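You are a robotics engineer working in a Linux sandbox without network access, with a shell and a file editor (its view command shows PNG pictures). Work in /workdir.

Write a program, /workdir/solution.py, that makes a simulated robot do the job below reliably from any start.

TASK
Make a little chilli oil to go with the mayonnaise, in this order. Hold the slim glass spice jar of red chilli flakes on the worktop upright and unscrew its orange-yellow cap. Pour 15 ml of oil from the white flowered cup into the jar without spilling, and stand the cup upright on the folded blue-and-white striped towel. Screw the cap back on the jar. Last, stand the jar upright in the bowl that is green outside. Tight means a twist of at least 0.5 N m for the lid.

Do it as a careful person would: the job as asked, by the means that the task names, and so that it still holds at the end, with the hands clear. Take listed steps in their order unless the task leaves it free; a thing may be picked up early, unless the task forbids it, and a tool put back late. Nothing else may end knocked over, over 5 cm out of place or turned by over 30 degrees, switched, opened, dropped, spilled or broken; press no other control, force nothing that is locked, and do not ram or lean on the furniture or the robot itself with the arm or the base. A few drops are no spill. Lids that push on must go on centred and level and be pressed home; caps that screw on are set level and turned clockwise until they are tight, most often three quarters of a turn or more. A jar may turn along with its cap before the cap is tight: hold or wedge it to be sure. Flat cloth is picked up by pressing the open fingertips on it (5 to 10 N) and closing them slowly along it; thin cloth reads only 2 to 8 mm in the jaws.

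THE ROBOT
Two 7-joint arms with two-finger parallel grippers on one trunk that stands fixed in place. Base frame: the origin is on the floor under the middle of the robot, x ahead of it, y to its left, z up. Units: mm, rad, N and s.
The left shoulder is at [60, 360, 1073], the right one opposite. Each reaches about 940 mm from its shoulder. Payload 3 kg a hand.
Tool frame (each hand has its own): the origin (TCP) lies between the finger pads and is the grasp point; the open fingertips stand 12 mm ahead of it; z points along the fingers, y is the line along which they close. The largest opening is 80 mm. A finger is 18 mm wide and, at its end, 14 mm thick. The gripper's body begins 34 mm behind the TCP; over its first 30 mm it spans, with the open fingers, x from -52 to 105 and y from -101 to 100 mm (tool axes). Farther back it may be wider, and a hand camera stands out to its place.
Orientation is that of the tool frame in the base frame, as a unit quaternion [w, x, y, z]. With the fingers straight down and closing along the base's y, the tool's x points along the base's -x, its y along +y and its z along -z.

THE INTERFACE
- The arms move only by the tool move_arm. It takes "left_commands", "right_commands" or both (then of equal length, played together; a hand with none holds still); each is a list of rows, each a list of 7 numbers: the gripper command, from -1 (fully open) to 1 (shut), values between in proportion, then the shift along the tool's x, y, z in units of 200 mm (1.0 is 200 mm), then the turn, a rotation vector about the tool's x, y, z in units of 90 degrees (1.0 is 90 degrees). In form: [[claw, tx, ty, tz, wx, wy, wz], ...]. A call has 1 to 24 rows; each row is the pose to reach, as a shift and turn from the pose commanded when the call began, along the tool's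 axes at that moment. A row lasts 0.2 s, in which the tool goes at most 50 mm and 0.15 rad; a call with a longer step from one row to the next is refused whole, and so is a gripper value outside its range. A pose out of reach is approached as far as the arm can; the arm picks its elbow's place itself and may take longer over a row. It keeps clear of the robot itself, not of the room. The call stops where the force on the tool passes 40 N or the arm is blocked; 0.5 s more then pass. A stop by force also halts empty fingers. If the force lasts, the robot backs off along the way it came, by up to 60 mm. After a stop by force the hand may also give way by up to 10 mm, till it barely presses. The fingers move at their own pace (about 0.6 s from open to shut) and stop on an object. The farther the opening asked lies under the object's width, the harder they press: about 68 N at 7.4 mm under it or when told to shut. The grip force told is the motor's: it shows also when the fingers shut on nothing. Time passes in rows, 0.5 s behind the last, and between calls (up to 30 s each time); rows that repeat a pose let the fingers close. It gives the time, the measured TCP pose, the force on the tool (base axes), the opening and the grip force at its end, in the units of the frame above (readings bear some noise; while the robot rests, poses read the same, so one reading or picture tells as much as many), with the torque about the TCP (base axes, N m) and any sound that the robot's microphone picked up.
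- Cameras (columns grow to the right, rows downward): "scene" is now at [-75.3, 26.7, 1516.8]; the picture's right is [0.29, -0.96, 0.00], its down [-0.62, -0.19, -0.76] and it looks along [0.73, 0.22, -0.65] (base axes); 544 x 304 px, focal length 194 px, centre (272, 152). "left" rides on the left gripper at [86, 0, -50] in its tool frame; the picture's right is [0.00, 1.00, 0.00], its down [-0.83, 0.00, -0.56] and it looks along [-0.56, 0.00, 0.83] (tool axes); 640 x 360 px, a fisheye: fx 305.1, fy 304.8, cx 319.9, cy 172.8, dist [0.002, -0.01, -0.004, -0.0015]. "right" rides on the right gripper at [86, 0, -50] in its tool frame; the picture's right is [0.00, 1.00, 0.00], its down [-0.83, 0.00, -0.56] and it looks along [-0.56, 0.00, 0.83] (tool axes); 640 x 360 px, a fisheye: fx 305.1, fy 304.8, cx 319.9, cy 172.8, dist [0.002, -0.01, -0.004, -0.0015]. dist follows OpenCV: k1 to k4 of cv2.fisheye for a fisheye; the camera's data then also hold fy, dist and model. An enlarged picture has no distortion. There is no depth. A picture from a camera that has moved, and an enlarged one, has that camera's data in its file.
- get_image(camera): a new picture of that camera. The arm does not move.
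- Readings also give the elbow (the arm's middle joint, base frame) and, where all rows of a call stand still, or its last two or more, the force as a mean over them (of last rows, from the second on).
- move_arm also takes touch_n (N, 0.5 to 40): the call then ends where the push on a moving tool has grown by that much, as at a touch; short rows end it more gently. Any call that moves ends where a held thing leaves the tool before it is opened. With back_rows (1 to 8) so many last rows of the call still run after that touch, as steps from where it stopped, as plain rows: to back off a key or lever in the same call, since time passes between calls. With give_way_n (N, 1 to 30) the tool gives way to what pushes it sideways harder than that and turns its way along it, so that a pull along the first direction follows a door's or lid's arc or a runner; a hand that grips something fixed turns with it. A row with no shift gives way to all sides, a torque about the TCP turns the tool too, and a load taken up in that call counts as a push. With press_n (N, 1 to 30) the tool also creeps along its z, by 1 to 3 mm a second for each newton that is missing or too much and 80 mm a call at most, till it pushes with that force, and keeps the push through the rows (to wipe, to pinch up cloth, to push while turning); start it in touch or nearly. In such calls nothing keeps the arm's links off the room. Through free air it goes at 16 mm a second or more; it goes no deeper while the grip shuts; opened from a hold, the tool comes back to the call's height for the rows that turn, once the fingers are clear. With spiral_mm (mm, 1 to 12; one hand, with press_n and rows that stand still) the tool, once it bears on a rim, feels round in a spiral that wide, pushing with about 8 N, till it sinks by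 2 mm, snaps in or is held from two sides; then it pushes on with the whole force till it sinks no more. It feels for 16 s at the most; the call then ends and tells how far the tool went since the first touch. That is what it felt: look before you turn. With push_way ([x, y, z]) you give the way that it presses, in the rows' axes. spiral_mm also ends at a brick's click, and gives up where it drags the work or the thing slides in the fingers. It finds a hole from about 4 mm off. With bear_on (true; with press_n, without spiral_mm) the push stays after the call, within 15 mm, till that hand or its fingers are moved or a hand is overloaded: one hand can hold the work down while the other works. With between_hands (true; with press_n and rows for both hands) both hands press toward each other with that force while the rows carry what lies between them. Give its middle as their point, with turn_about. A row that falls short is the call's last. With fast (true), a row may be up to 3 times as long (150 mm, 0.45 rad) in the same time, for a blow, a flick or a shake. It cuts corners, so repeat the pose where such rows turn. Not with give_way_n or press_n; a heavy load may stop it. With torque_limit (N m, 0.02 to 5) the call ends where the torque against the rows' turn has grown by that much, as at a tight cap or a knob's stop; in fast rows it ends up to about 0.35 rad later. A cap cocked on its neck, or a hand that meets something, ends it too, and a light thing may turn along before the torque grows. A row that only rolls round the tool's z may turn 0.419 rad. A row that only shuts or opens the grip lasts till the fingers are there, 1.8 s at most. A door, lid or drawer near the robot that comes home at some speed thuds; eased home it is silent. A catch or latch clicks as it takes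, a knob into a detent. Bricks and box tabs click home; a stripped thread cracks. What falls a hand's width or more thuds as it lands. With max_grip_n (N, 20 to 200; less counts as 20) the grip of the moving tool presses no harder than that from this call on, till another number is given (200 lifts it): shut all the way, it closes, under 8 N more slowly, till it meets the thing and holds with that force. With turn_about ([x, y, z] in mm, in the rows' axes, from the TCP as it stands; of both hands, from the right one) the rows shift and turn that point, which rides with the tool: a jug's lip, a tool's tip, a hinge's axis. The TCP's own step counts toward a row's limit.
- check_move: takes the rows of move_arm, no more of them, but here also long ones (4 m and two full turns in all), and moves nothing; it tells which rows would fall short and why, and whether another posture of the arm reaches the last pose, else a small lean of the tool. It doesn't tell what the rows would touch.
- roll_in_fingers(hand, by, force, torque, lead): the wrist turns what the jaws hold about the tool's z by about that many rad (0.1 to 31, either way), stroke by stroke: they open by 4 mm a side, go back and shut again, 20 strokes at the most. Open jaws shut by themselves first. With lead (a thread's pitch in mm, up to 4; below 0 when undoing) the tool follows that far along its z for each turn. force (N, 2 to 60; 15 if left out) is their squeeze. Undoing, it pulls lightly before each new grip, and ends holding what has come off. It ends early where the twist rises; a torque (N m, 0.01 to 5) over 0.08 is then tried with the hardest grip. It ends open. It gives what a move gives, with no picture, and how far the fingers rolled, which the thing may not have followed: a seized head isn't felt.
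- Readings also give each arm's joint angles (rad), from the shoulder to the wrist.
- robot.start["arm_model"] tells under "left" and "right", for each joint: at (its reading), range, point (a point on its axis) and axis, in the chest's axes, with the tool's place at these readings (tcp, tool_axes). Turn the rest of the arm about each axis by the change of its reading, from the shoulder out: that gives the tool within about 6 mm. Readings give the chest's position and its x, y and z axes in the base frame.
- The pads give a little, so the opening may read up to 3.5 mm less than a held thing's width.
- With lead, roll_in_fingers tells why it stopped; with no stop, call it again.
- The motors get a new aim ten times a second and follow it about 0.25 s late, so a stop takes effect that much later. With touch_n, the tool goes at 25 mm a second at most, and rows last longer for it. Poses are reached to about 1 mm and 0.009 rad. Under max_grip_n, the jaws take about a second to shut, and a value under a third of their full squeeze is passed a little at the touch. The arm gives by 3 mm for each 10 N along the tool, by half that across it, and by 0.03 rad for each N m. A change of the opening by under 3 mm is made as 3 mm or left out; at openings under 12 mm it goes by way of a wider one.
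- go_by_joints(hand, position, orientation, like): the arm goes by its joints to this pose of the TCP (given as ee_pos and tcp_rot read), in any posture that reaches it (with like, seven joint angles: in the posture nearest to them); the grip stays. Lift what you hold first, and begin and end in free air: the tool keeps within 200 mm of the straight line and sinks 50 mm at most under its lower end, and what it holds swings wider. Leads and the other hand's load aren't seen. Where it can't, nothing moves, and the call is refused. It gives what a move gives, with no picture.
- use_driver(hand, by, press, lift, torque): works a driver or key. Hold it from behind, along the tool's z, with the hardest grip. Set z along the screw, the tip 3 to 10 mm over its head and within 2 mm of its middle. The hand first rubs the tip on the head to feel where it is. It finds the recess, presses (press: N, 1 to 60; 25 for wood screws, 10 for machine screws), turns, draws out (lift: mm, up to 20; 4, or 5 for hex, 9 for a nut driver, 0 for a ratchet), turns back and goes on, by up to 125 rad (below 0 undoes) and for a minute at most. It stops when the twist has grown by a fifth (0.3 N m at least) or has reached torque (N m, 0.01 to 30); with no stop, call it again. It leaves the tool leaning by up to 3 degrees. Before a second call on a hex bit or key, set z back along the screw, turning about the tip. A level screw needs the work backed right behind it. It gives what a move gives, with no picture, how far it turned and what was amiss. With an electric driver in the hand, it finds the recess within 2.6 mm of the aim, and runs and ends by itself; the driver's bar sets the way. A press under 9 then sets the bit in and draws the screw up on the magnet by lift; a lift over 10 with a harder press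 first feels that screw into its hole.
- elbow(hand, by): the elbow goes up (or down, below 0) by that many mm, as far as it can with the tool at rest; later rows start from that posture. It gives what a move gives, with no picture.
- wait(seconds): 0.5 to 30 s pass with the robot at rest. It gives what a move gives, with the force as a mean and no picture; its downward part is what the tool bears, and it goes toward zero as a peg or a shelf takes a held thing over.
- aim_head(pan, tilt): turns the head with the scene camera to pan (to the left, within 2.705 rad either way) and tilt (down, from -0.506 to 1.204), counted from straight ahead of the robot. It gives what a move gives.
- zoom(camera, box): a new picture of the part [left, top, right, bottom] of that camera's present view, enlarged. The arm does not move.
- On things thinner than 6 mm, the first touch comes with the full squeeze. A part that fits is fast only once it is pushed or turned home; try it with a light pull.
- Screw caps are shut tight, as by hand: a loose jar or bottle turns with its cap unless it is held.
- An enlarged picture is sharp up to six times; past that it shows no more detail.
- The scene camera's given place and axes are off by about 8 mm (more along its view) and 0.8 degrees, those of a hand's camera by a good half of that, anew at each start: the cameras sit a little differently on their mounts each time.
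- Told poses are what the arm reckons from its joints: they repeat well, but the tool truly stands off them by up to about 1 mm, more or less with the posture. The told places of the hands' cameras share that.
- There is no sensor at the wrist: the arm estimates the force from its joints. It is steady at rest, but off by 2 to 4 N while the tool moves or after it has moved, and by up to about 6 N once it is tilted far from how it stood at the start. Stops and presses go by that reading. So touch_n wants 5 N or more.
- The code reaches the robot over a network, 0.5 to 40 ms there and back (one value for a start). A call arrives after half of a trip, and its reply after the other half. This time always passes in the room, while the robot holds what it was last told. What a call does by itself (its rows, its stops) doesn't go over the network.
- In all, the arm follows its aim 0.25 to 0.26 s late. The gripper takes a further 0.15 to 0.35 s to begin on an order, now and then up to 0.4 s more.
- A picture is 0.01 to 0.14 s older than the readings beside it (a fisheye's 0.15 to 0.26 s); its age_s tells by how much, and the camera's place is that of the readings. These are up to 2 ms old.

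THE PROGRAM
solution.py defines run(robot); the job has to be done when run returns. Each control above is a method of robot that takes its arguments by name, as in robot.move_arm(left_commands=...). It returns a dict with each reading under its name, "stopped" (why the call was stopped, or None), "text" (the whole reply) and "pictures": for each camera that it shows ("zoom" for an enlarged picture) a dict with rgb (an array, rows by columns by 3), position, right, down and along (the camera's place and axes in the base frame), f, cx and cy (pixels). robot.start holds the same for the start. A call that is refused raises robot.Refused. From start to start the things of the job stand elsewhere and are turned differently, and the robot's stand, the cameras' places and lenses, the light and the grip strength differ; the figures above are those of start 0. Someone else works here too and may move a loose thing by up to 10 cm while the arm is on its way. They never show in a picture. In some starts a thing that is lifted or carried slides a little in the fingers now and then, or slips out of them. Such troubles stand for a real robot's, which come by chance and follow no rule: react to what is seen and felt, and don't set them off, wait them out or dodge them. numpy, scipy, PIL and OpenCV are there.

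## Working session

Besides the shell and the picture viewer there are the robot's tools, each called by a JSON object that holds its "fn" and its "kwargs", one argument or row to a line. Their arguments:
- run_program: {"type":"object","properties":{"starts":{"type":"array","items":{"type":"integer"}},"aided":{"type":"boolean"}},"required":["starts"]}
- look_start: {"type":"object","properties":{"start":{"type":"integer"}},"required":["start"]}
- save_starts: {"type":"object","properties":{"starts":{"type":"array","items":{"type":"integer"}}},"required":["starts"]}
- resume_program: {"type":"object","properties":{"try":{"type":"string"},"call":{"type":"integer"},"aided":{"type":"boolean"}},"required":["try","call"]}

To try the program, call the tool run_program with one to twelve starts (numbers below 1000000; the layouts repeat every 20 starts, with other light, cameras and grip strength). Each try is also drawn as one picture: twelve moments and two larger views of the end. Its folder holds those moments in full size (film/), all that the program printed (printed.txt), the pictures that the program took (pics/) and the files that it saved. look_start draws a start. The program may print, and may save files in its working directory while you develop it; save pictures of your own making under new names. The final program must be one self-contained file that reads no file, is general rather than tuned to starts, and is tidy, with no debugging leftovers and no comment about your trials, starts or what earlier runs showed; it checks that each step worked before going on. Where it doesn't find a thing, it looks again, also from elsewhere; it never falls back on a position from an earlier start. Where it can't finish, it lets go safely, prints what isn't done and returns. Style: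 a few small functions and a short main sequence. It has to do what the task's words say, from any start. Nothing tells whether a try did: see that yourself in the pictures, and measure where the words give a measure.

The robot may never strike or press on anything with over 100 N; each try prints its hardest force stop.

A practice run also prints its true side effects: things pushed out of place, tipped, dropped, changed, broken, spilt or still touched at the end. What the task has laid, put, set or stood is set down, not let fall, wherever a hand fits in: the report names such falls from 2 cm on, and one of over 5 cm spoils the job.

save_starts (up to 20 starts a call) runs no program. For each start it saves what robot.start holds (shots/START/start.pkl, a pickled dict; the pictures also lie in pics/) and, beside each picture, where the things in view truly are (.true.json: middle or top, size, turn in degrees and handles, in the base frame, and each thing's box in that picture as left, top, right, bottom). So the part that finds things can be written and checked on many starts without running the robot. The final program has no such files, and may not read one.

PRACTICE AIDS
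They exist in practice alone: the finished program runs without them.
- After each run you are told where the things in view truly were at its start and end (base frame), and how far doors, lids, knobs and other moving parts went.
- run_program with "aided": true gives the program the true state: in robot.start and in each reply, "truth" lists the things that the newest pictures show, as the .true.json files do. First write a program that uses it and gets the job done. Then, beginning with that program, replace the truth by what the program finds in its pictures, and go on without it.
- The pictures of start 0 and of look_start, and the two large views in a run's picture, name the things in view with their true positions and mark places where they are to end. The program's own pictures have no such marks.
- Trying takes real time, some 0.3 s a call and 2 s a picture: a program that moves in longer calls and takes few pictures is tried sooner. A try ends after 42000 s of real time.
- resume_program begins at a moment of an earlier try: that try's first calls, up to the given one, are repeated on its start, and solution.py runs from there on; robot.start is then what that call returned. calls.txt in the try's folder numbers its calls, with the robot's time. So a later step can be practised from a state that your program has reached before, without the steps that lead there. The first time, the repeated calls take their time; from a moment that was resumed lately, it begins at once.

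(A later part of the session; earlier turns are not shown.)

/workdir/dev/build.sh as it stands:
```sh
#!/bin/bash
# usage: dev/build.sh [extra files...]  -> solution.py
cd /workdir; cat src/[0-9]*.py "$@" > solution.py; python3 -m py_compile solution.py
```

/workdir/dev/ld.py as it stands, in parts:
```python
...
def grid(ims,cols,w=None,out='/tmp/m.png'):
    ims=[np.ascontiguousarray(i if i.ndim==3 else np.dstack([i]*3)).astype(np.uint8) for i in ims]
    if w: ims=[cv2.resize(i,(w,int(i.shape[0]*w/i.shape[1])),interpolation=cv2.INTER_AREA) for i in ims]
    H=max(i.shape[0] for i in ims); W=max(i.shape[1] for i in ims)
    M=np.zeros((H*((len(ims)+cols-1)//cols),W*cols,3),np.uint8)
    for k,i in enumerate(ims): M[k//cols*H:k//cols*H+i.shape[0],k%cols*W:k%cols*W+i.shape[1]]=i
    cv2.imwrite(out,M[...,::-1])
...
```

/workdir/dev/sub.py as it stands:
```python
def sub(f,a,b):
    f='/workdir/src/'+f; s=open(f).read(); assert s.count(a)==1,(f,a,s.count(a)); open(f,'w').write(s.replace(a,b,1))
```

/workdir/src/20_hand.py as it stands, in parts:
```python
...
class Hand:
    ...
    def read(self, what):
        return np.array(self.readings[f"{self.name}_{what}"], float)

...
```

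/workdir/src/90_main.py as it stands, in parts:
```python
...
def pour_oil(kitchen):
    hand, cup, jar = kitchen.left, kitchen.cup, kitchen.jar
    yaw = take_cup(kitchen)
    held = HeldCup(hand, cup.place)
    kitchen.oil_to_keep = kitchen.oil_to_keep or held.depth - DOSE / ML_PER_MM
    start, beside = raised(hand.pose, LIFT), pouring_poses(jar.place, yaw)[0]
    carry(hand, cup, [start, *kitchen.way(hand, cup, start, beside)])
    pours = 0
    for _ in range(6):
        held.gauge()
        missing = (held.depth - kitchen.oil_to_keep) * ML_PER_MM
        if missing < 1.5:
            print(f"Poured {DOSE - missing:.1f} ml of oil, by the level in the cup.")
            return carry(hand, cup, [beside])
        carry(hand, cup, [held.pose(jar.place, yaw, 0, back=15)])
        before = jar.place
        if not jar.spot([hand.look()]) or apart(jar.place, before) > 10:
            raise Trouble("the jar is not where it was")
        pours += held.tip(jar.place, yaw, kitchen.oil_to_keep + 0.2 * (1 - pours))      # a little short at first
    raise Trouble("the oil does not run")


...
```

```bash
cd /workdir; echo high routes:; for f in runs/062*/log.txt; do awk -v f=$f '/ carry\/_/ && /op 7[2-6]/ {gsub(/\[ */,"[ "); if ($7>1085) n++} END{if(n) print f,n}' $f; done; python3 - <<'E'
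exec(open('/workdir/dev/ld.py').read())
from PIL import Image
ims=[]
for s in (221,237,227,229,233):
    f=glob.glob(f'/workdir/runs/062_start{s}/weigh_*.png')
    print(s,len(f))
    if f: ims.append(cv2.resize(np.array(Image.open(f[0]).convert('RGB'))[::-1,::-1][0:150,230:430],None,fx=1.6,fy=1.6,interpolation=cv2.INTER_CUBIC))
grid(ims,5)
E
```

```text
high routes:
runs/062_start206/log.txt 3
221 1
237 1
227 1
229 1
233 1
```

View /tmp/m.png

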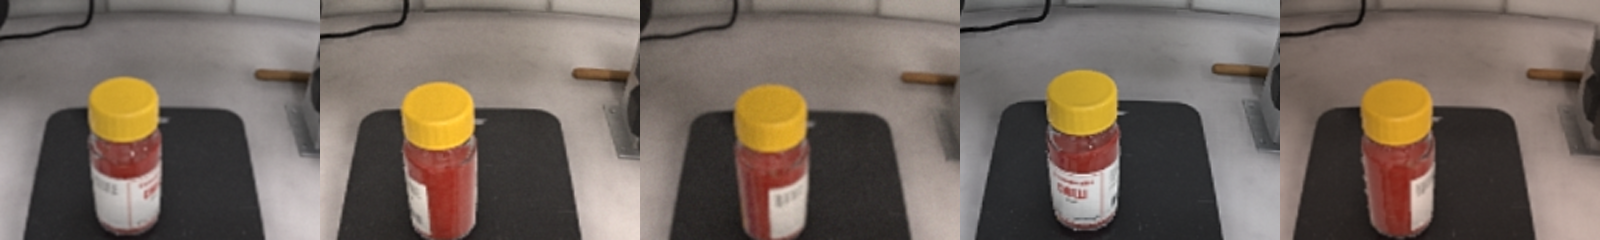

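```bash
cd /workdir && python3 - <<'E'
exec(open('/workdir/dev/ld.py').read())
from PIL import Image
ims=[]
for s in (221,237,227,229,233):
    f=glob.glob(f'/workdir/runs/062_start{s}/weigh_*.png')
    ims.append(cv2.resize(np.array(Image.open(f[0]).convert('RGB'))[::-1,::-1][145:225,270:380],None,fx=2.5,fy=2.5,interpolation=cv2.INTER_CUBIC))
grid(ims,5)
E
sed -n '/===== stand_cup_on_towel/,/===== shut_jar/p' runs/062_start206/log.txt | cut -c1-150 | head -6; awk '{print $4}' runs/062_start206/calls.txt | uniq -c | awk '{n+=$1; if($1>6 && $2=="check_move") print n-$1+1, n, $1,$2}'
```

```text
===== stand_cup_on_towel
377.4 l carry/_leant/_sounds [ 463.4  -57.3 1097.2   60.    44.4] op 73.8 F [-0.9 -1.2 -1.3] Mz -0.29 q [ 44  17  18  96 -42  95 -52]   
382.8 l carry/_leant/_sounds [ 479.1  223.2 1097.9   83.5   44.3] op 73.8 F [-1.  -2.1 -2.5] Mz -0.29 q [ 28  -8   6 127 -38  86 -51]   
385.1 l carry/_leant/_sounds [ 481.8  300.2 1098.    89.5   44.3] op 73.8 F [ 0.1 -0.9 -1.7] Mz -0.42 q [ 24 -12   2 132 -39  85 -53]   
387.6 l carry/_leant/_sounds [ 482.4  299.9 1014.8   90.    44.3] op 73.8 F [-1.3  0.  -1.7] Mz -0.03 q [ 23  -6   1 137 -41  75 -46]   
  view 29 {'cap': array([619., -60., 909.]), 'cap_rot': (16.0, 0), 'jar': array([517.,  39., 950.]), 'jar_rot': (-8.0, 0), 'cup': array([482.6, 301.2,
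33 46 14 check_move
174 227 54 check_move
265 278 14 check_move
```

View /tmp/m.png

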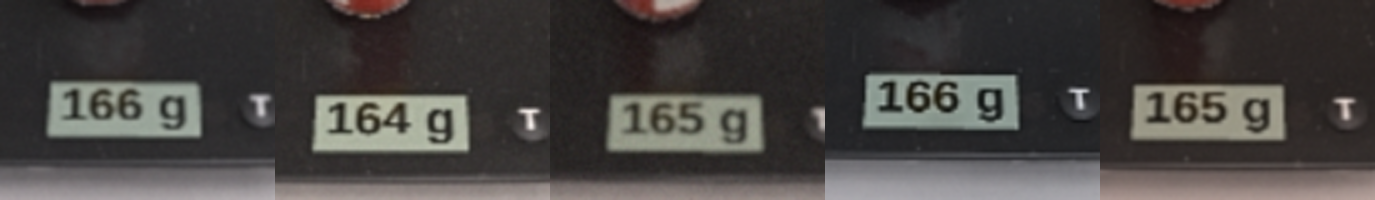

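```bash
cd /workdir && python3 - <<'E'
exec(open('dev/sub.py').read())
sub('90_main.py','''kitchen.oil_to_keep + 0.2 * (1 - pours))      # a little short at first''','''kitchen.oil_to_keep - 0.15 * pours)   # a further pour needs more tilt''')
E
bash dev/build.sh && cp solution.py dev/clean_063.py && wc -l solution.py && awk 'length>120' solution.py; grep -n "truth\|open(\|pickle\|DEV" solution.py; python3 -m pyflakes solution.py 2>/dev/null | head; diff dev/clean_059.py solution.py
```

```text
1190 solution.py
7c7
< from functools import cached_property
---
> from functools import cache, cached_property
34a35
>     "sky": ((200, 240), (0.14, 0.6), (0.55, 9)),
238c239
<         yield place, score * min(1.15, 2.3 * view.sample(flakes, at(place, TOP + 66) + ring(10)).mean())
---
>         yield place, score * min(1.35, 2.7 * view.sample(flakes, at(place, TOP + 66) + ring(10)).mean())
250c251
<     """By its rim; from close by also by its oil, since glare may hide a white rim."""
---
>     """By a rim near oil or flowers; from close by also by its oil alone, since glare may hide a white rim."""
258,259c259,261
<     for patch in blobs(olive, 40)[:3]:
<         yield fit_rim(view, rim_over(view.on_level(patch.mean(0), TOP + 30)), (CUP_BORE, CUP_RADIUS), 42)
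---
>     leaves, petals = (ndimage.binary_dilation(view.mask(colour), iterations=3) for colour in ("green", "sky"))
>     for patch in blobs(olive, 40)[:3] + blobs(leaves & petals, 10)[:3]:
>         yield fit_rim(view, rim_over(view.on_level(patch.mean(0), TOP + 25)), (CUP_BORE, CUP_RADIUS), 42)
358c360,361
<             self.handle = find_handle(showing, self.place)
---
>             nearest = sorted(showing, key=lambda view: apart(view.origin, self.place))[:2]
>             self.handle = find_handle(nearest, self.place)
448c451
<         if any(np.abs(first - pose).max() < 9 for pose in self.barred):
---
>         if any(np.abs(goal - pose).max() < 9 for goal in (first, *further) for pose in self.barred):
619,622c622,628
<         vias = [np.r_[via[:2], (start[2:] + goal[2:]) / 2] for via in self.bare_spots(20, (340, 760), (-300, 420))]
<         vias.sort(key=lambda via: apart(via, start) + apart(via, goal))
<         for stops in ([start, goal], *([start, via, goal] for via in vias)):
<             if margin(*stops) > enough and (len(stops) == 2 or hand.can(*stops)):
---
>         vias = [(*spot[:2], *(start[2:] + goal[2:]) / 2) for spot in self.bare_spots(30, (340, 800), (-300, 420))
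>                 if not any(spot[:2] % 40)]
>         in_reach = cache(lambda via: hand.can(start, np.array(via)))
>         detours = product(*([via for via in vias if margin(end, via) > enough] for end in (start, goal)))
>         for detour in [(), *sorted(detours, key=lambda pair: apart([start, *pair], [*pair, goal]).sum())]:
>             stops = np.array([start, *dict.fromkeys(detour), goal])
>             if margin(*stops) > enough and all(map(in_reach, detour)):
624,625c630,631
<                     return stops[1:]
<                 return [raised(stop, TOWEL_HEIGHT) for stop in stops] + [goal]
---
>                     return list(stops[1:])
>                 return [*raised(stops, TOWEL_HEIGHT), goal]
673a680,682
>             if "out of reach" in hand.readings["text"]:
>                 hand.barred.append(poses[-1])
>                 raise Trouble(f"the arm cannot bring the {thing.name} there")
924,925c933,934
< ML_PER_MM = 3.25                        # of the oil's depth in the cup
< CUP_DEPTH, BRIM = 82.5, 1.2             # the oil stops running when it stands this high over the lip
---
> ML_PER_MM = np.pi * CUP_BORE ** 2 / 1000
> CUP_DEPTH, BRIM = 80.0, 0.6             # the oil stops running when it stands this high over the lip
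960,961c969,970
<         """Measure how the upright cup sits in the fingers, and how deep its oil is."""
<         self.hand.call("wait", seconds=4)
---
>         """Measure how the upright cup sits in the fingers, and how deep its oil is once it has settled."""
>         self.hand.call("wait", seconds=30)
990c999
<         brink, last = tilt_for(self.depth, -2), tilt_for(keep, BRIM)
---
>         brink, last = tilt_for(self.depth, BRIM - 3), tilt_for(keep, BRIM)
1087c1096
<     start, beside = raised(hand.pose, LIFT), held.pose(jar.place, yaw, 0, back=50)
---
>     start, beside = raised(hand.pose, LIFT), pouring_poses(jar.place, yaw)[0]
1093c1102
<         if missing < 2:
---
>         if missing < 1.5:
1095c1104
<             return carry(hand, cup, [held.pose(jar.place, yaw, 0, back=50)])
---
>             return carry(hand, cup, [beside])
1100c1109
<         pours += held.tip(jar.place, yaw, kitchen.oil_to_keep - 0.4 * pours)    # a further pour needs more tilt
---
>         pours += held.tip(jar.place, yaw, kitchen.oil_to_keep - 0.15 * pours)   # a further pour needs more tilt
```

{"fn": "run_program", "kwargs": {
  "starts": [301452,412575,523686,634794,745808,856919,967020,178142,289264,390376,401498,512611]
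}}

```text
start 301452: the program ran to its end; ended at 710 s after 406 calls; force stops 0; side effects: none; picture: runs/063_start301452/film.png
truly, at the start (base frame, mm): chilli flakes jar middle [775.0, 26.0, 950.0], turned 65.0 degrees; flowered cup middle [741.0, -227.0, 943.0], turned -96.0 degrees; folded tea towel middle [736.0, 216.0, 908.0], turned -126.0 degrees; dip bowl top [619.0, -419.0, 908.0], turned -56.0 degrees; lid middle [775.0, 26.0, 994.0], turned 65.0 degrees; green bowl middle [619.0, -419.0, 934.0], turned -56.0 degrees
truly, at the end (base frame, mm): chilli flakes jar middle [618.0, -422.0, 958.0], turned 12.0 degrees; flowered cup middle [735.0, 222.0, 959.0], turned -16.0 degrees; folded tea towel middle [737.0, 216.0, 908.0], turned -126.0 degrees; dip bowl top [619.0, -419.0, 908.0], turned -56.0 degrees; lid middle [618.0, -422.0, 1002.0], turned 138.0 degrees; green bowl middle [619.0, -419.0, 934.0], turned -56.0 degrees
truly, parts that move: kitchen scale tare button slides from 0 (shut) to 2 (open) mm: -0 at the start, -0 to -0 on the way, -0 at the end; socket switch turns from -9 (shut) to 9 (open) degrees: 9 at the start, 9 to 9 on the way, 9 at the end; kettle switch turns from 0 (shut) to 14 (open) degrees: 0 at the start, 0 to 0 on the way, 0 at the end; top drawer slides from 0 (shut) to 475 (open) mm: 0 at the start, 0 to 0 on the way, 0 at the end; second drawer slides from 0 (shut) to 475 (open) mm: 0 at the start, 0 to 0 on the way, 0 at the end; blender turbo key slides from 0 (shut) to 2 (open) mm: -0 at the start, -0 to -0 on the way, -0 at the end; blender on key slides from 0 (shut) to 2 (open) mm: -0 at the start, -0 to -0 on the way, -0 at the end; speed dial turns from 0 (shut) to 160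 (open) degrees: 0 at the start, 0 to 0 on the way, 0 at the end
open_jar: the jar slipped or met something
Poured 16.5 ml of oil, by the level in the cup.
All done.

start 412575: the program ran to its end; ended at 638 s after 326 calls; force stops 0; side effects: none; picture: runs/063_start412575/film.png
truly, at the start (base frame, mm): chilli flakes jar middle [591.0, 145.0, 950.0], turned -175.0 degrees; flowered cup middle [422.0, 34.0, 943.0], turned 94.0 degrees; folded tea towel middle [532.0, 314.0, 908.0], turned 178.0 degrees; dip bowl top [412.0, -346.0, 908.0], turned -24.0 degrees; lid middle [591.0, 145.0, 994.0], turned -175.0 degrees; blender on key middle [751.0, -402.0, 1227.0], slid to -0.0 (shut 0.0, open 2.0); blender turbo key middle [745.0, -404.0, 1203.0], slid to -0.0 (shut 0.0, open 2.0); stick blender middle [769.0, -396.0, 1171.0], turned -70.0 degrees; speed dial middle [782.0, -391.0, 1269.0], turned to 0.0 degrees (shut 0.0, open 160.0); green bowl middle [412.0, -346.0, 934.0], turned -24.0 degrees; blender shaft middle [720.0, -413.0, 1000.0], turned -70.0 degrees; kitchen scale tare button middle [734.0, 55.0, 919.0], slid to -0.0 (shut 0.0, open 2.0)
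truly, at the end (base frame, mm): chilli flakes jar middle [413.0, -348.0, 958.0], turned 143.0 degrees; flowered cup middle [518.0, 306.0, 959.0], turned 140.0 degrees; folded tea towel middle [532.0, 314.0, 908.0], turned 178.0 degrees; dip bowl top [412.0, -346.0, 908.0], turned -24.0 degrees; lid middle [413.0, -348.0, 1003.0], turned -88.0 degrees; green bowl middle [412.0, -346.0, 934.0], turned -24.0 degrees; blender turbo key middle [745.0, -404.0, 1203.0], slid to -0.0 (shut 0.0, open 2.0); blender on key middle [751.0, -402.0, 1227.0], slid to -0.0 (shut 0.0, open 2.0); stick blender middle [769.0, -396.0, 1171.0], turned -70.0 degrees; blender shaft middle [720.0, -413.0, 1000.0], turned -70.0 degrees; speed dial middle [782.0, -391.0, 1269.0], turned to 0.0 degrees (shut 0.0, open 160.0); blending beaker middle [693.0, -423.0, 977.0], turned -90.0 degrees
truly, parts that move: blender on key slides from 0 (shut) to 2 (open) mm: -0 at the start, -0 to -0 on the way, -0 at the end; blender turbo key slides from 0 (shut) to 2 (open) mm: -0 at the start, -0 to -0 on the way, -0 at the end; speed dial turns from 0 (shut) to 160 (open) degrees: 0 at the start, 0 to 0 on the way, 0 at the end; kitchen scale tare button slides from 0 (shut) to 2 (open) mm: -0 at the start, -0 to -0 on the way, -0 at the end; socket switch turns from -9 (shut) to 9 (open) degrees: 9 at the start, 9 to 9 on the way, 9 at the end; kettle lid turns from 0 (shut) to 82 (open) degrees: -0 at the start, -0 to -0 on the way, -0 at the end; kettle switch turns from 0 (shut) to 14 (open) degrees: 0 at the start, 0 to 0 on the way, 0 at the end; top drawer slides from 0 (shut) to 475 (open) mm: 0 at the start, 0 to 0 on the way, 0 at the end
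Poured 15.5 ml of oil, by the level in the cup.
All done.

start 523686: the program ran to its end; ended at 644 s after 337 calls; force stops 0; side effects: none; picture: runs/063_start523686/film.png
truly, at the start (base frame, mm): chilli flakes jar middle [695.0, -64.0, 950.0], turned -23.0 degrees; flowered cup middle [534.0, -206.0, 943.0], turned 160.0 degrees; folded tea towel middle [480.0, 304.0, 908.0], turned 26.0 degrees; dip bowl top [529.0, -480.0, 908.0], turned -107.0 degrees; blender on key middle [851.0, -502.0, 1227.0], slid to -0.0 (shut 0.0, open 2.0); blender turbo key middle [845.0, -504.0, 1203.0], slid to -0.0 (shut 0.0, open 2.0); speed dial middle [882.0, -491.0, 1269.0], turned to 0.0 degrees (shut 0.0, open 160.0); lid middle [695.0, -64.0, 994.0], turned -23.0 degrees; stick blender middle [869.0, -496.0, 1171.0], turned -70.0 degrees
truly, at the end (base frame, mm): chilli flakes jar middle [530.0, -483.0, 958.0], turned -66.0 degrees; flowered cup middle [490.0, 294.0, 959.0], turned -125.0 degrees; folded tea towel middle [480.0, 304.0, 908.0], turned 26.0 degrees; dip bowl top [529.0, -480.0, 908.0], turned -106.0 degrees; lid middle [530.0, -483.0, 1002.0], turned 62.0 degrees; green bowl middle [529.0, -480.0, 934.0], turned -106.0 degrees; blender turbo key middle [845.0, -504.0, 1203.0], slid to -0.0 (shut 0.0, open 2.0); blender on key middle [851.0, -502.0, 1227.0], slid to -0.0 (shut 0.0, open 2.0)
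truly, parts that move: blender on key slides from 0 (shut) to 2 (open) mm: -0 at the start, -0 to -0 on the way, -0 at the end; blender turbo key slides from 0 (shut) to 2 (open) mm: -0 at the start, -0 to -0 on the way, -0 at the end; speed dial turns from 0 (shut) to 160 (open) degrees: 0 at the start, 0 to 0 on the way, 0 at the end; kitchen scale tare button slides from 0 (shut) to 2 (open) mm: -0 at the start, -0 to -0 on the way, -0 at the end; socket switch turns from -9 (shut) to 9 (open) degrees: 9 at the start, 9 to 9 on the way, 9 at the end; kettle switch turns from 0 (shut) to 14 (open) degrees: 0 at the start, 0 to 0 on the way, 0 at the end; top drawer slides from 0 (shut) to 475 (open) mm: 0 at the start, 0 to 0 on the way, 0 at the end; second drawer slides from 0 (shut) to 475 (open) mm: 0 at the start, 0 to 0 on the way, 0 at the end
Poured 17.2 ml of oil, by the level in the cup.
All done.

start 634794: the program ran to its end; ended at 674 s after 357 calls; force stops 0; side effects: none; picture: runs/063_start634794/film.png
truly, at the start (base frame, mm): chilli flakes jar middle [677.0, -17.0, 950.0], turned -9.0 degrees; flowered cup middle [644.0, -209.0, 943.0], turned -20.0 degrees; folded tea towel middle [522.0, 145.0, 908.0], turned 155.0 degrees; dip bowl top [555.0, -545.0, 908.0], turned 43.0 degrees; blender turbo key middle [845.0, -504.0, 1203.0], slid to -0.0 (shut 0.0, open 2.0); blender on key middle [851.0, -502.0, 1227.0], slid to -0.0 (shut 0.0, open 2.0); stick blender middle [869.0, -496.0, 1171.0], turned -70.0 degrees; speed dial middle [882.0, -491.0, 1269.0], turned to 0.0 degrees (shut 0.0, open 160.0); lid middle [677.0, -17.0, 994.0], turned -9.0 degrees; green bowl middle [555.0, -545.0, 934.0], turned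 43.0 degrees; blender shaft middle [820.0, -513.0, 1000.0], turned -70.0 degrees; blending beaker middle [793.0, -523.0, 977.0], turned -90.0 degrees
truly, at the end (base frame, mm): chilli flakes jar middle [553.0, -547.0, 958.0], turned -59.0 degrees; flowered cup middle [523.0, 149.0, 959.0], turned -3.0 degrees; folded tea towel middle [522.0, 145.0, 908.0], turned 155.0 degrees; dip bowl top [555.0, -545.0, 908.0], turned 43.0 degrees; lid middle [553.0, -547.0, 1003.0], turned 70.0 degrees; green bowl middle [555.0, -545.0, 934.0], turned 43.0 degrees; blender turbo key middle [845.0, -504.0, 1203.0], slid to -0.0 (shut 0.0, open 2.0); blender on key middle [851.0, -502.0, 1227.0], slid to -0.0 (shut 0.0, open 2.0)
truly, parts that move: blender turbo key slides from 0 (shut) to 2 (open) mm: -0 at the start, -0 to -0 on the way, -0 at the end; blender on key slides from 0 (shut) to 2 (open) mm: -0 at the start, -0 to -0 on the way, -0 at the end; speed dial turns from 0 (shut) to 160 (open) degrees: 0 at the start, 0 to 0 on the way, 0 at the end; kitchen scale tare button slides from 0 (shut) to 2 (open) mm: -0 at the start, -0 to -0 on the way, -0 at the end; top drawer slides from 0 (shut) to 475 (open) mm: 0 at the start, 0 to 0 on the way, 0 at the end; socket switch turns from -9 (shut) to 9 (open) degrees: 9 at the start, 9 to 9 on the way, 9 at the end; second drawer slides from 0 (shut) to 475 (open) mm: 0 at the start, 0 to 0 on the way, 0 at the end; kettle switch turns from 0 (shut) to 14 (open) degrees: 0 at the start, 0 to 0 on the way, 0 at the end
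Poured 15.4 ml of oil, by the level in the cup.
All done.

start 745808: the program ran to its end; ended at 658 s after 350 calls; force stops 0; side effects: none; picture: runs/063_start745808/film.png
truly, at the start (base frame, mm): chilli flakes jar middle [775.0, 89.0, 950.0], turned 32.0 degrees; flowered cup middle [732.0, -129.0, 943.0], turned 172.0 degrees; folded tea towel middle [638.0, 394.0, 908.0], turned -8.0 degrees; dip bowl top [621.0, -418.0, 908.0], turned -179.0 degrees; green bowl middle [621.0, -418.0, 934.0], turned -179.0 degrees; blender turbo key middle [945.0, -404.0, 1203.0], slid to -0.0 (shut 0.0, open 2.0); blender on key middle [951.0, -402.0, 1227.0], slid to -0.0 (shut 0.0, open 2.0); lid middle [775.0, 89.0, 994.0], turned 32.0 degrees; stick blender middle [969.0, -396.0, 1171.0], turned -70.0 degrees; speed dial middle [982.0, -391.0, 1269.0], turned to 0.0 degrees (shut 0.0, open 160.0)
truly, at the end (base frame, mm): chilli flakes jar middle [621.0, -421.0, 958.0], turned -25.0 degrees; flowered cup middle [636.0, 380.0, 959.0], turned -155.0 degrees; folded tea towel middle [638.0, 393.0, 908.0], turned -8.0 degrees; dip bowl top [621.0, -418.0, 908.0], turned -179.0 degrees; lid middle [621.0, -421.0, 1002.0], turned 105.0 degrees; green bowl middle [621.0, -418.0, 934.0], turned -179.0 degrees
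truly, parts that move: blender turbo key slides from 0 (shut) to 2 (open) mm: -0 at the start, -0 to -0 on the way, -0 at the end; blender on key slides from 0 (shut) to 2 (open) mm: -0 at the start, -0 to -0 on the way, -0 at the end; speed dial turns from 0 (shut) to 160 (open) degrees: 0 at the start, 0 to 0 on the way, 0 at the end; kitchen scale tare button slides from 0 (shut) to 2 (open) mm: -0 at the start, -0 to -0 on the way, -0 at the end; kettle switch turns from 0 (shut) to 14 (open) degrees: 0 at the start, 0 to 0 on the way, 0 at the end; socket switch turns from -9 (shut) to 9 (open) degrees: 9 at the start, 9 to 9 on the way, 9 at the end; top drawer slides from 0 (shut) to 475 (open) mm: 0 at the start, 0 to 0 on the way, 0 at the end; second drawer slides from 0 (shut) to 475 (open) mm: 0 at the start, 0 to 0 on the way, 0 at the end
Poured 15.7 ml of oil, by the level in the cup.
All done.

start 856919: the program ran to its end; ended at 634 s after 324 calls; force stops 0; side effects: none; picture: runs/063_start856919/film.png
truly, at the start (base frame, mm): chilli flakes jar middle [579.0, 226.0, 950.0], turned 16.0 degrees; flowered cup middle [503.0, -54.0, 943.0], turned 68.0 degrees; folded tea towel middle [401.0, 349.0, 908.0], turned 48.0 degrees; dip bowl top [426.0, -434.0, 908.0], turned 72.0 degrees; lid middle [579.0, 226.0, 994.0], turned 16.0 degrees; blender on key middle [751.0, -402.0, 1227.0], slid to -0.0 (shut 0.0, open 2.0); blender turbo key middle [745.0, -404.0, 1203.0], slid to -0.0 (shut 0.0, open 2.0); speed dial middle [782.0, -391.0, 1269.0], turned to 0.0 degrees (shut 0.0, open 160.0); stick blender middle [769.0, -396.0, 1171.0], turned -70.0 degrees; kettle lid middle [976.0, 364.0, 1115.0], turned to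 -0.0 degrees (shut 0.0, open 82.0)
truly, at the end (base frame, mm): chilli flakes jar middle [425.0, -435.0, 958.0], turned -43.0 degrees; flowered cup middle [397.0, 356.0, 959.0], turned 40.0 degrees; folded tea towel middle [401.0, 349.0, 908.0], turned 48.0 degrees; dip bowl top [426.0, -434.0, 908.0], turned 72.0 degrees; lid middle [425.0, -435.0, 1002.0], turned 79.0 degrees; green bowl middle [426.0, -434.0, 934.0], turned 72.0 degrees; blender turbo key middle [745.0, -404.0, 1203.0], slid to -0.0 (shut 0.0, open 2.0); blender on key middle [751.0, -402.0, 1227.0], slid to -0.0 (shut 0.0, open 2.0); stick blender middle [769.0, -396.0, 1171.0], turned -70.0 degrees; blender shaft middle [720.0, -413.0, 1000.0], turned -70.0 degrees; speed dial middle [782.0, -391.0, 1269.0], turned to 0.0 degrees (shut 0.0, open 160.0); blending beaker middle [693.0, -422.0, 977.0], turned -90.0 degrees
truly, parts that move: blender on key slides from 0 (shut) to 2 (open) mm: -0 at the start, -0 to -0 on the way, -0 at the end; blender turbo key slides from 0 (shut) to 2 (open) mm: -0 at the start, -0 to -0 on the way, -0 at the end; speed dial turns from 0 (shut) to 160 (open) degrees: 0 at the start, 0 to 0 on the way, 0 at the end; kettle lid turns from 0 (shut) to 82 (open) degrees: -0 at the start, -0 to -0 on the way, -0 at the end; kitchen scale tare button slides from 0 (shut) to 2 (open) mm: -0 at the start, -0 to -0 on the way, -0 at the end; socket switch turns from -9 (shut) to 9 (open) degrees: 9 at the start, 9 to 9 on the way, 9 at the end; kettle switch turns from 0 (shut) to 14 (open) degrees: 0 at the start, 0 to 0 on the way, 0 at the end; top drawer slides from 0 (shut) to 475 (open) mm: 0 at the start, 0 to 0 on the way, 0 at the end
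Poured 15.2 ml of oil, by the level in the cup.
All done.

start 967020: the program ran to its end; ended at 633 s after 362 calls; force stops 0; side effects: none; picture: runs/063_start967020/film.png
truly, at the start (base frame, mm): chilli flakes jar middle [907.0, 316.0, 950.0], turned 56.0 degrees; flowered cup middle [587.0, -34.0, 943.0], turned 12.0 degrees; folded tea towel middle [704.0, 458.0, 908.0], turned 158.0 degrees; dip bowl top [692.0, -241.0, 908.0], turned -164.0 degrees; green bowl middle [692.0, -241.0, 934.0], turned -164.0 degrees
truly, at the end (base frame, mm): chilli flakes jar middle [690.0, -243.0, 958.0], turned 7.0 degrees; flowered cup middle [691.0, 465.0, 959.0], turned 31.0 degrees; folded tea towel middle [704.0, 458.0, 908.0], turned 158.0 degrees; dip bowl top [692.0, -241.0, 908.0], turned -164.0 degrees; lid middle [690.0, -243.0, 1002.0], turned 132.0 degrees; green bowl middle [692.0, -241.0, 934.0], turned -164.0 degrees
truly, parts that move: kitchen scale tare button slides from 0 (shut) to 2 (open) mm: -0 at the start, -0 to -0 on the way, -0 at the end; kettle switch turns from 0 (shut) to 14 (open) degrees: 0 at the start, 0 to 0 on the way, 0 at the end; kettle lid turns from 0 (shut) to 82 (open) degrees: -0 at the start, -0 to -0 on the way, -0 at the end; top drawer slides from 0 (shut) to 475 (open) mm: 0 at the start, 0 to 0 on the way, 0 at the end; second drawer slides from 0 (shut) to 475 (open) mm: 0 at the start, 0 to 0 on the way, 0 at the end; blender turbo key slides from 0 (shut) to 2 (open) mm: -0 at the start, -0 to -0 on the way, -0 at the end; blender on key slides from 0 (shut) to 2 (open) mm: -0 at the start, -0 to -0 on the way, -0 at the end; speed dial turns from 0 (shut) to 160 (open)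 degrees: 0 at the start, 0 to 0 on the way, 0 at the end
Poured 15.1 ml of oil, by the level in the cup.
All done.

start 178142: the program ran to its end; ended at 803 s after 436 calls; force stops 0; side effects: none; picture: runs/063_start178142/film.png
truly, at the start (base frame, mm): chilli flakes jar middle [812.0, 268.0, 950.0], turned 42.0 degrees; flowered cup middle [543.0, -65.0, 943.0], turned 25.0 degrees; folded tea towel middle [613.0, 161.0, 908.0], turned -70.0 degrees; dip bowl top [611.0, -264.0, 908.0], turned -163.0 degrees; green bowl middle [611.0, -264.0, 934.0], turned -163.0 degrees
truly, at the end (base frame, mm): chilli flakes jar middle [609.0, -266.0, 958.0], turned -18.0 degrees; flowered cup middle [608.0, 173.0, 959.0], turned 19.0 degrees; folded tea towel middle [613.0, 161.0, 908.0], turned -70.0 degrees; dip bowl top [611.0, -264.0, 908.0], turned -163.0 degrees; lid middle [609.0, -266.0, 1002.0], turned 105.0 degrees; green bowl middle [611.0, -264.0, 934.0], turned -163.0 degrees
truly, parts that move: blender turbo key slides from 0 (shut) to 2 (open) mm: -0 at the start, -0 to -0 on the way, -0 at the end; blender on key slides from 0 (shut) to 2 (open) mm: -0 at the start, -0 to -0 on the way, -0 at the end; kitchen scale tare button slides from 0 (shut) to 2 (open) mm: -0 at the start, -0 to -0 on the way, -0 at the end; top drawer slides from 0 (shut) to 475 (open) mm: 0 at the start, 0 to 0 on the way, 0 at the end; second drawer slides from 0 (shut) to 475 (open) mm: 0 at the start, 0 to 0 on the way, 0 at the end; socket switch turns from -9 (shut) to 9 (open) degrees: 9 at the start, 9 to 9 on the way, 9 at the end; kettle switch turns from 0 (shut) to 14 (open) degrees: 0 at the start, 0 to 0 on the way,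 0 at the end; speed dial turns from 0 (shut) to 160 (open) degrees: 0 at the start, 0 to 0 on the way, 0 at the end
open_jar: the cup slipped or met something
pour_oil: the cup slipped or met something
Poured 15.5 ml of oil, by the level in the cup.
All done.

start 289264: the program ran to its end; ended at 628 s after 343 calls; force stops 0; side effects: none; picture: runs/063_start289264/film.png
truly, at the start (base frame, mm): chilli flakes jar middle [883.0, 171.0, 950.0], turned 91.0 degrees; flowered cup middle [725.0, 52.0, 943.0], turned 62.0 degrees; folded tea towel middle [797.0, 431.0, 908.0], turned -45.0 degrees; dip bowl top [703.0, -300.0, 908.0], turned 97.0 degrees; green bowl middle [703.0, -300.0, 934.0], turned 97.0 degrees
truly, at the end (base frame, mm): chilli flakes jar middle [701.0, -302.0, 958.0], turned 46.0 degrees; flowered cup middle [777.0, 426.0, 959.0], turned 93.0 degrees; folded tea towel middle [797.0, 431.0, 908.0], turned -45.0 degrees; dip bowl top [703.0, -300.0, 908.0], turned 97.0 degrees; lid middle [701.0, -302.0, 1002.0], turned 167.0 degrees; green bowl middle [703.0, -300.0, 934.0], turned 97.0 degrees
truly, parts that move: kitchen scale tare button slides from 0 (shut) to 2 (open) mm: -0 at the start, -0 to -0 on the way, -0 at the end; kettle switch turns from 0 (shut) to 14 (open) degrees: 0 at the start, 0 to 0 on the way, 0 at the end; socket switch turns from -9 (shut) to 9 (open) degrees: 9 at the start, 9 to 9 on the way, 9 at the end; kettle lid turns from 0 (shut) to 82 (open) degrees: -0 at the start, -0 to -0 on the way, -0 at the end; top drawer slides from 0 (shut) to 475 (open) mm: 0 at the start, 0 to 0 on the way, 0 at the end; second drawer slides from 0 (shut) to 475 (open) mm: 0 at the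 start, 0 to 0 on the way, 0 at the end; blender turbo key slides from 0 (shut) to 2 (open) mm: -0 at the start, -0 to -0 on the way, -0 at the end; blender on key slides from 0 (shut) to 2 (open) mm: -0 at the start, -0 to -0 on the way, -0 at the end
Poured 14.5 ml of oil, by the level in the cup.
All done.

start 390376: the program ran to its end; ended at 658 s after 353 calls; force stops 0; side effects: none; picture: runs/063_start390376/film.png
truly, at the start (base frame, mm): chilli flakes jar middle [831.0, 18.0, 950.0], turned 153.0 degrees; flowered cup middle [726.0, -130.0, 943.0], turned 178.0 degrees; folded tea towel middle [579.0, 297.0, 908.0], turned -179.0 degrees; dip bowl top [639.0, -495.0, 908.0], turned 2.0 degrees; green bowl middle [639.0, -495.0, 934.0], turned 2.0 degrees
truly, at the end (base frame, mm): chilli flakes jar middle [637.0, -496.0, 958.0], turned 93.0 degrees; flowered cup middle [583.0, 285.0, 959.0], turned -154.0 degrees; folded tea towel middle [579.0, 297.0, 908.0], turned -179.0 degrees; dip bowl top [639.0, -495.0, 908.0], turned 2.0 degrees; lid middle [637.0, -496.0, 1002.0], turned -143.0 degrees; green bowl middle [639.0, -495.0, 934.0], turned 2.0 degrees
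truly, parts that move: kitchen scale tare button slides from 0 (shut) to 2 (open) mm: -0 at the start, -0 to -0 on the way, -0 at the end; kettle switch turns from 0 (shut) to 14 (open) degrees: 0 at the start, 0 to 0 on the way, 0 at the end; socket switch turns from -9 (shut) to 9 (open) degrees: 9 at the start, 9 to 9 on the way, 9 at the end; kettle lid turns from 0 (shut) to 82 (open) degrees: -0 at the start, -0 to -0 on the way, -0 at the end; top drawer slides from 0 (shut) to 475 (open) mm: 0 at the start, 0 to 0 on the way, 0 at the end; blender turbo key slides from 0 (shut) to 2 (open) mm: -0 at the start, -0 to -0 on the way, -0 at the end; second drawer slides from 0 (shut) to 475 (open) mm: 0 at the start, 0 to 0 on the way, 0 at the end; blender on key slides from 0 (shut) to 2 (open) mm: -0 at the start, -0 to -0 on the way, -0 at the end
Poured 15.5 ml of oil, by the level in the cup.
All done.

start 401498: the program ran to its end; ended at 872 s after 600 calls; force stops 0; side effects: none; picture: runs/063_start401498/film.png
truly, at the start (base frame, mm): chilli flakes jar middle [844.0, 154.0, 950.0], turned 64.0 degrees; flowered cup middle [724.0, -108.0, 943.0], turned 173.0 degrees; folded tea towel middle [645.0, 170.0, 908.0], turned 167.0 degrees; dip bowl top [699.0, -494.0, 908.0], turned -126.0 degrees; blender turbo key middle [995.0, -404.0, 1203.0], slid to -0.0 (shut 0.0, open 2.0); blender on key middle [1001.0, -402.0, 1227.0], slid to -0.0 (shut 0.0, open 2.0); green bowl middle [699.0, -494.0, 934.0], turned -126.0 degrees; stick blender middle [1019.0, -396.0, 1171.0], turned -70.0 degrees; speed dial middle [1032.0, -391.0, 1269.0], turned to 0.0 degrees (shut 0.0, open 160.0)
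truly, at the end (base frame, mm): chilli flakes jar middle [698.0, -497.0, 958.0], turned 1.0 degrees; flowered cup middle [649.0, 185.0, 959.0], turned -22.0 degrees; folded tea towel middle [645.0, 170.0, 908.0], turned 167.0 degrees; dip bowl top [699.0, -494.0, 908.0], turned -126.0 degrees; lid middle [698.0, -497.0, 1003.0], turned 132.0 degrees; green bowl middle [699.0, -494.0, 934.0], turned -126.0 degrees
truly, parts that move: blender turbo key slides from 0 (shut) to 2 (open) mm: -0 at the start, -0 to -0 on the way, -0 at the end; blender on key slides from 0 (shut) to 2 (open) mm: -0 at the start, -0 to -0 on the way, -0 at the end; speed dial turns from 0 (shut) to 160 (open) degrees: 0 at the start, 0 to 0 on the way, 0 at the end; kitchen scale tare button slides from 0 (shut) to 2 (open) mm: -0 at the start, -0 to -0 on the way, -0 at the end; top drawer slides from 0 (shut) to 475 (open) mm: 0 at the start, 0 to 0 on the way, 0 at the end; socket switch turns from -9 (shut) to 9 (open) degrees: 9 at the start, 9 to 9 on the way, 9 at the end; second drawer slides from 0 (shut) to 475 (open) mm: 0 at the start, 0 to 0 on the way, 0 at the end; kettle switch turns from 0 (shut) to 14 (open) degrees: 0 at the start, 0 to 0 on the way, 0 at the end
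open_jar: no hand can move the cup
open_jar: no hand can move the cup
open_jar: the cup slipped or met something
pour_oil: the arm cannot bring the cup there
Poured 16.8 ml of oil, by the level in the cup.
All done.

start 512611: the program ran to its end; ended at 673 s after 362 calls; force stops 0; side effects: none; picture: runs/063_start512611/film.png
truly, at the start (base frame, mm): chilli flakes jar middle [699.0, 275.0, 950.0], turned -132.0 degrees; flowered cup middle [547.0, 114.0, 943.0], turned -77.0 degrees; folded tea towel middle [498.0, 491.0, 908.0], turned -43.0 degrees; dip bowl top [552.0, -242.0, 908.0], turned 160.0 degrees; green bowl middle [552.0, -242.0, 934.0], turned 160.0 degrees; lid middle [699.0, 275.0, 994.0], turned -132.0 degrees
truly, at the end (base frame, mm): chilli flakes jar middle [551.0, -243.0, 958.0], turned 174.0 degrees; flowered cup middle [502.0, 494.0, 959.0], turned -21.0 degrees; folded tea towel middle [498.0, 491.0, 908.0], turned -43.0 degrees; dip bowl top [552.0, -242.0, 908.0], turned 160.0 degrees; lid middle [551.0, -243.0, 1003.0], turned -57.0 degrees; green bowl middle [552.0, -242.0, 934.0], turned 160.0 degrees; blender turbo key middle [845.0, -304.0, 1203.0], slid to -0.0 (shut 0.0, open 2.0); blender on key middle [851.0, -302.0, 1227.0], slid to -0.0 (shut 0.0, open 2.0)
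truly, parts that move: blender turbo key slides from 0 (shut) to 2 (open) mm: -0 at the start, -0 to -0 on the way, -0 at the end; speed dial turns from 0 (shut) to 160 (open) degrees: 0 at the start, 0 to 0 on the way, 0 at the end; kitchen scale tare button slides from 0 (shut) to 2 (open) mm: -0 at the start, -0 to -0 on the way, -0 at the end; top drawer slides from 0 (shut) to 475 (open) mm: 0 at the start, 0 to 0 on the way, 0 at the end; socket switch turns from -9 (shut) to 9 (open) degrees: 9 at the start, 9 to 9 on the way, 9 at the end; kettle switch turns from 0 (shut) to 14 (open) degrees: 0 at the start, 0 to 0 on the way, 0 at the end; kettle lid turns from 0 (shut) to 82 (open) degrees: -0 at the start, -0 to -0 on the way, -0 at the end; blender on key slides from 0 (shut) to 2 (open) mm: -0 at the start, -0 to -0 on the way, -0 at the end
Poured 15.9 ml of oil, by the level in the cup.
All done.
```

```bash
cd /workdir; cmp solution.py dev/clean_063.py && echo same; cmp solution.py runs/063_start401498/solution.py && echo "as tried"; ls runs/063_start401498/film | tr '\n' ' '; python3 -c "
from PIL import Image
im=Image.open('/workdir/runs/063_start401498/film.png'); print(im.size); im.thumbnail((1400,1400)); im.save('/tmp/f.png')"
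```

```text
same
as tried
00_0s.png 01_43s.png 02_67s.png 03_101s.png 04_131s.png 05_189s.png 06_235s.png 07_329s.png 08_431s.png 09_660s.png 10_778s.png 11_872s.png (1280, 1000)
```

View /tmp/f.png

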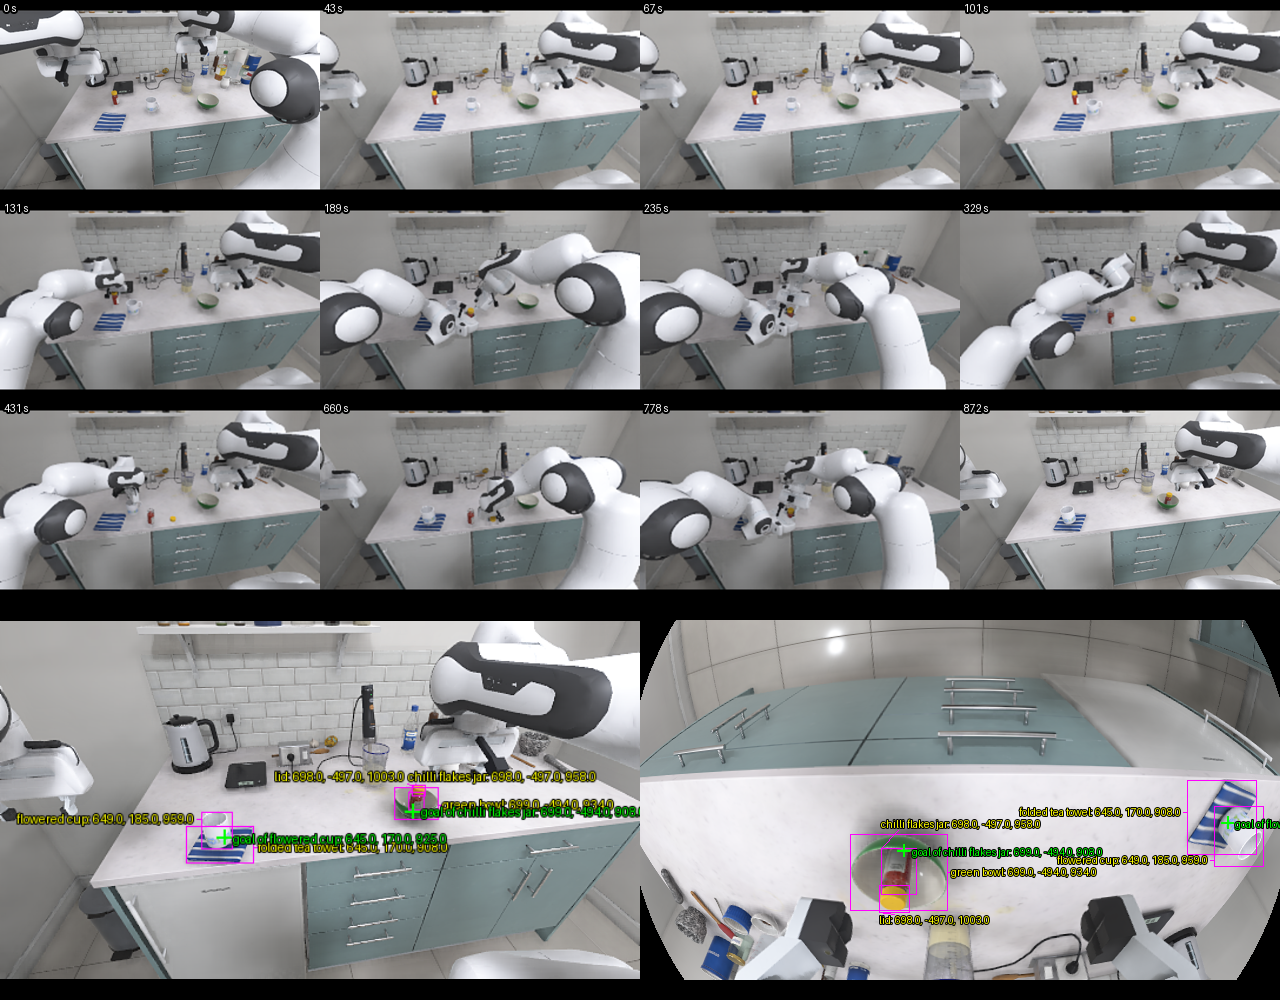

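```bash
cd /workdir && cmp solution.py dev/clean_063.py && echo "identical to tried build" && python3 -m py_compile solution.py && echo compiles && wc -l solution.py && grep -nE "open\(|pickle|truth|imwrite|\.save\(|np\.load" solution.py || echo "no file access / truth use"
```

```text
identical to tried build
compiles
1190 solution.py
no file access / truth use
```

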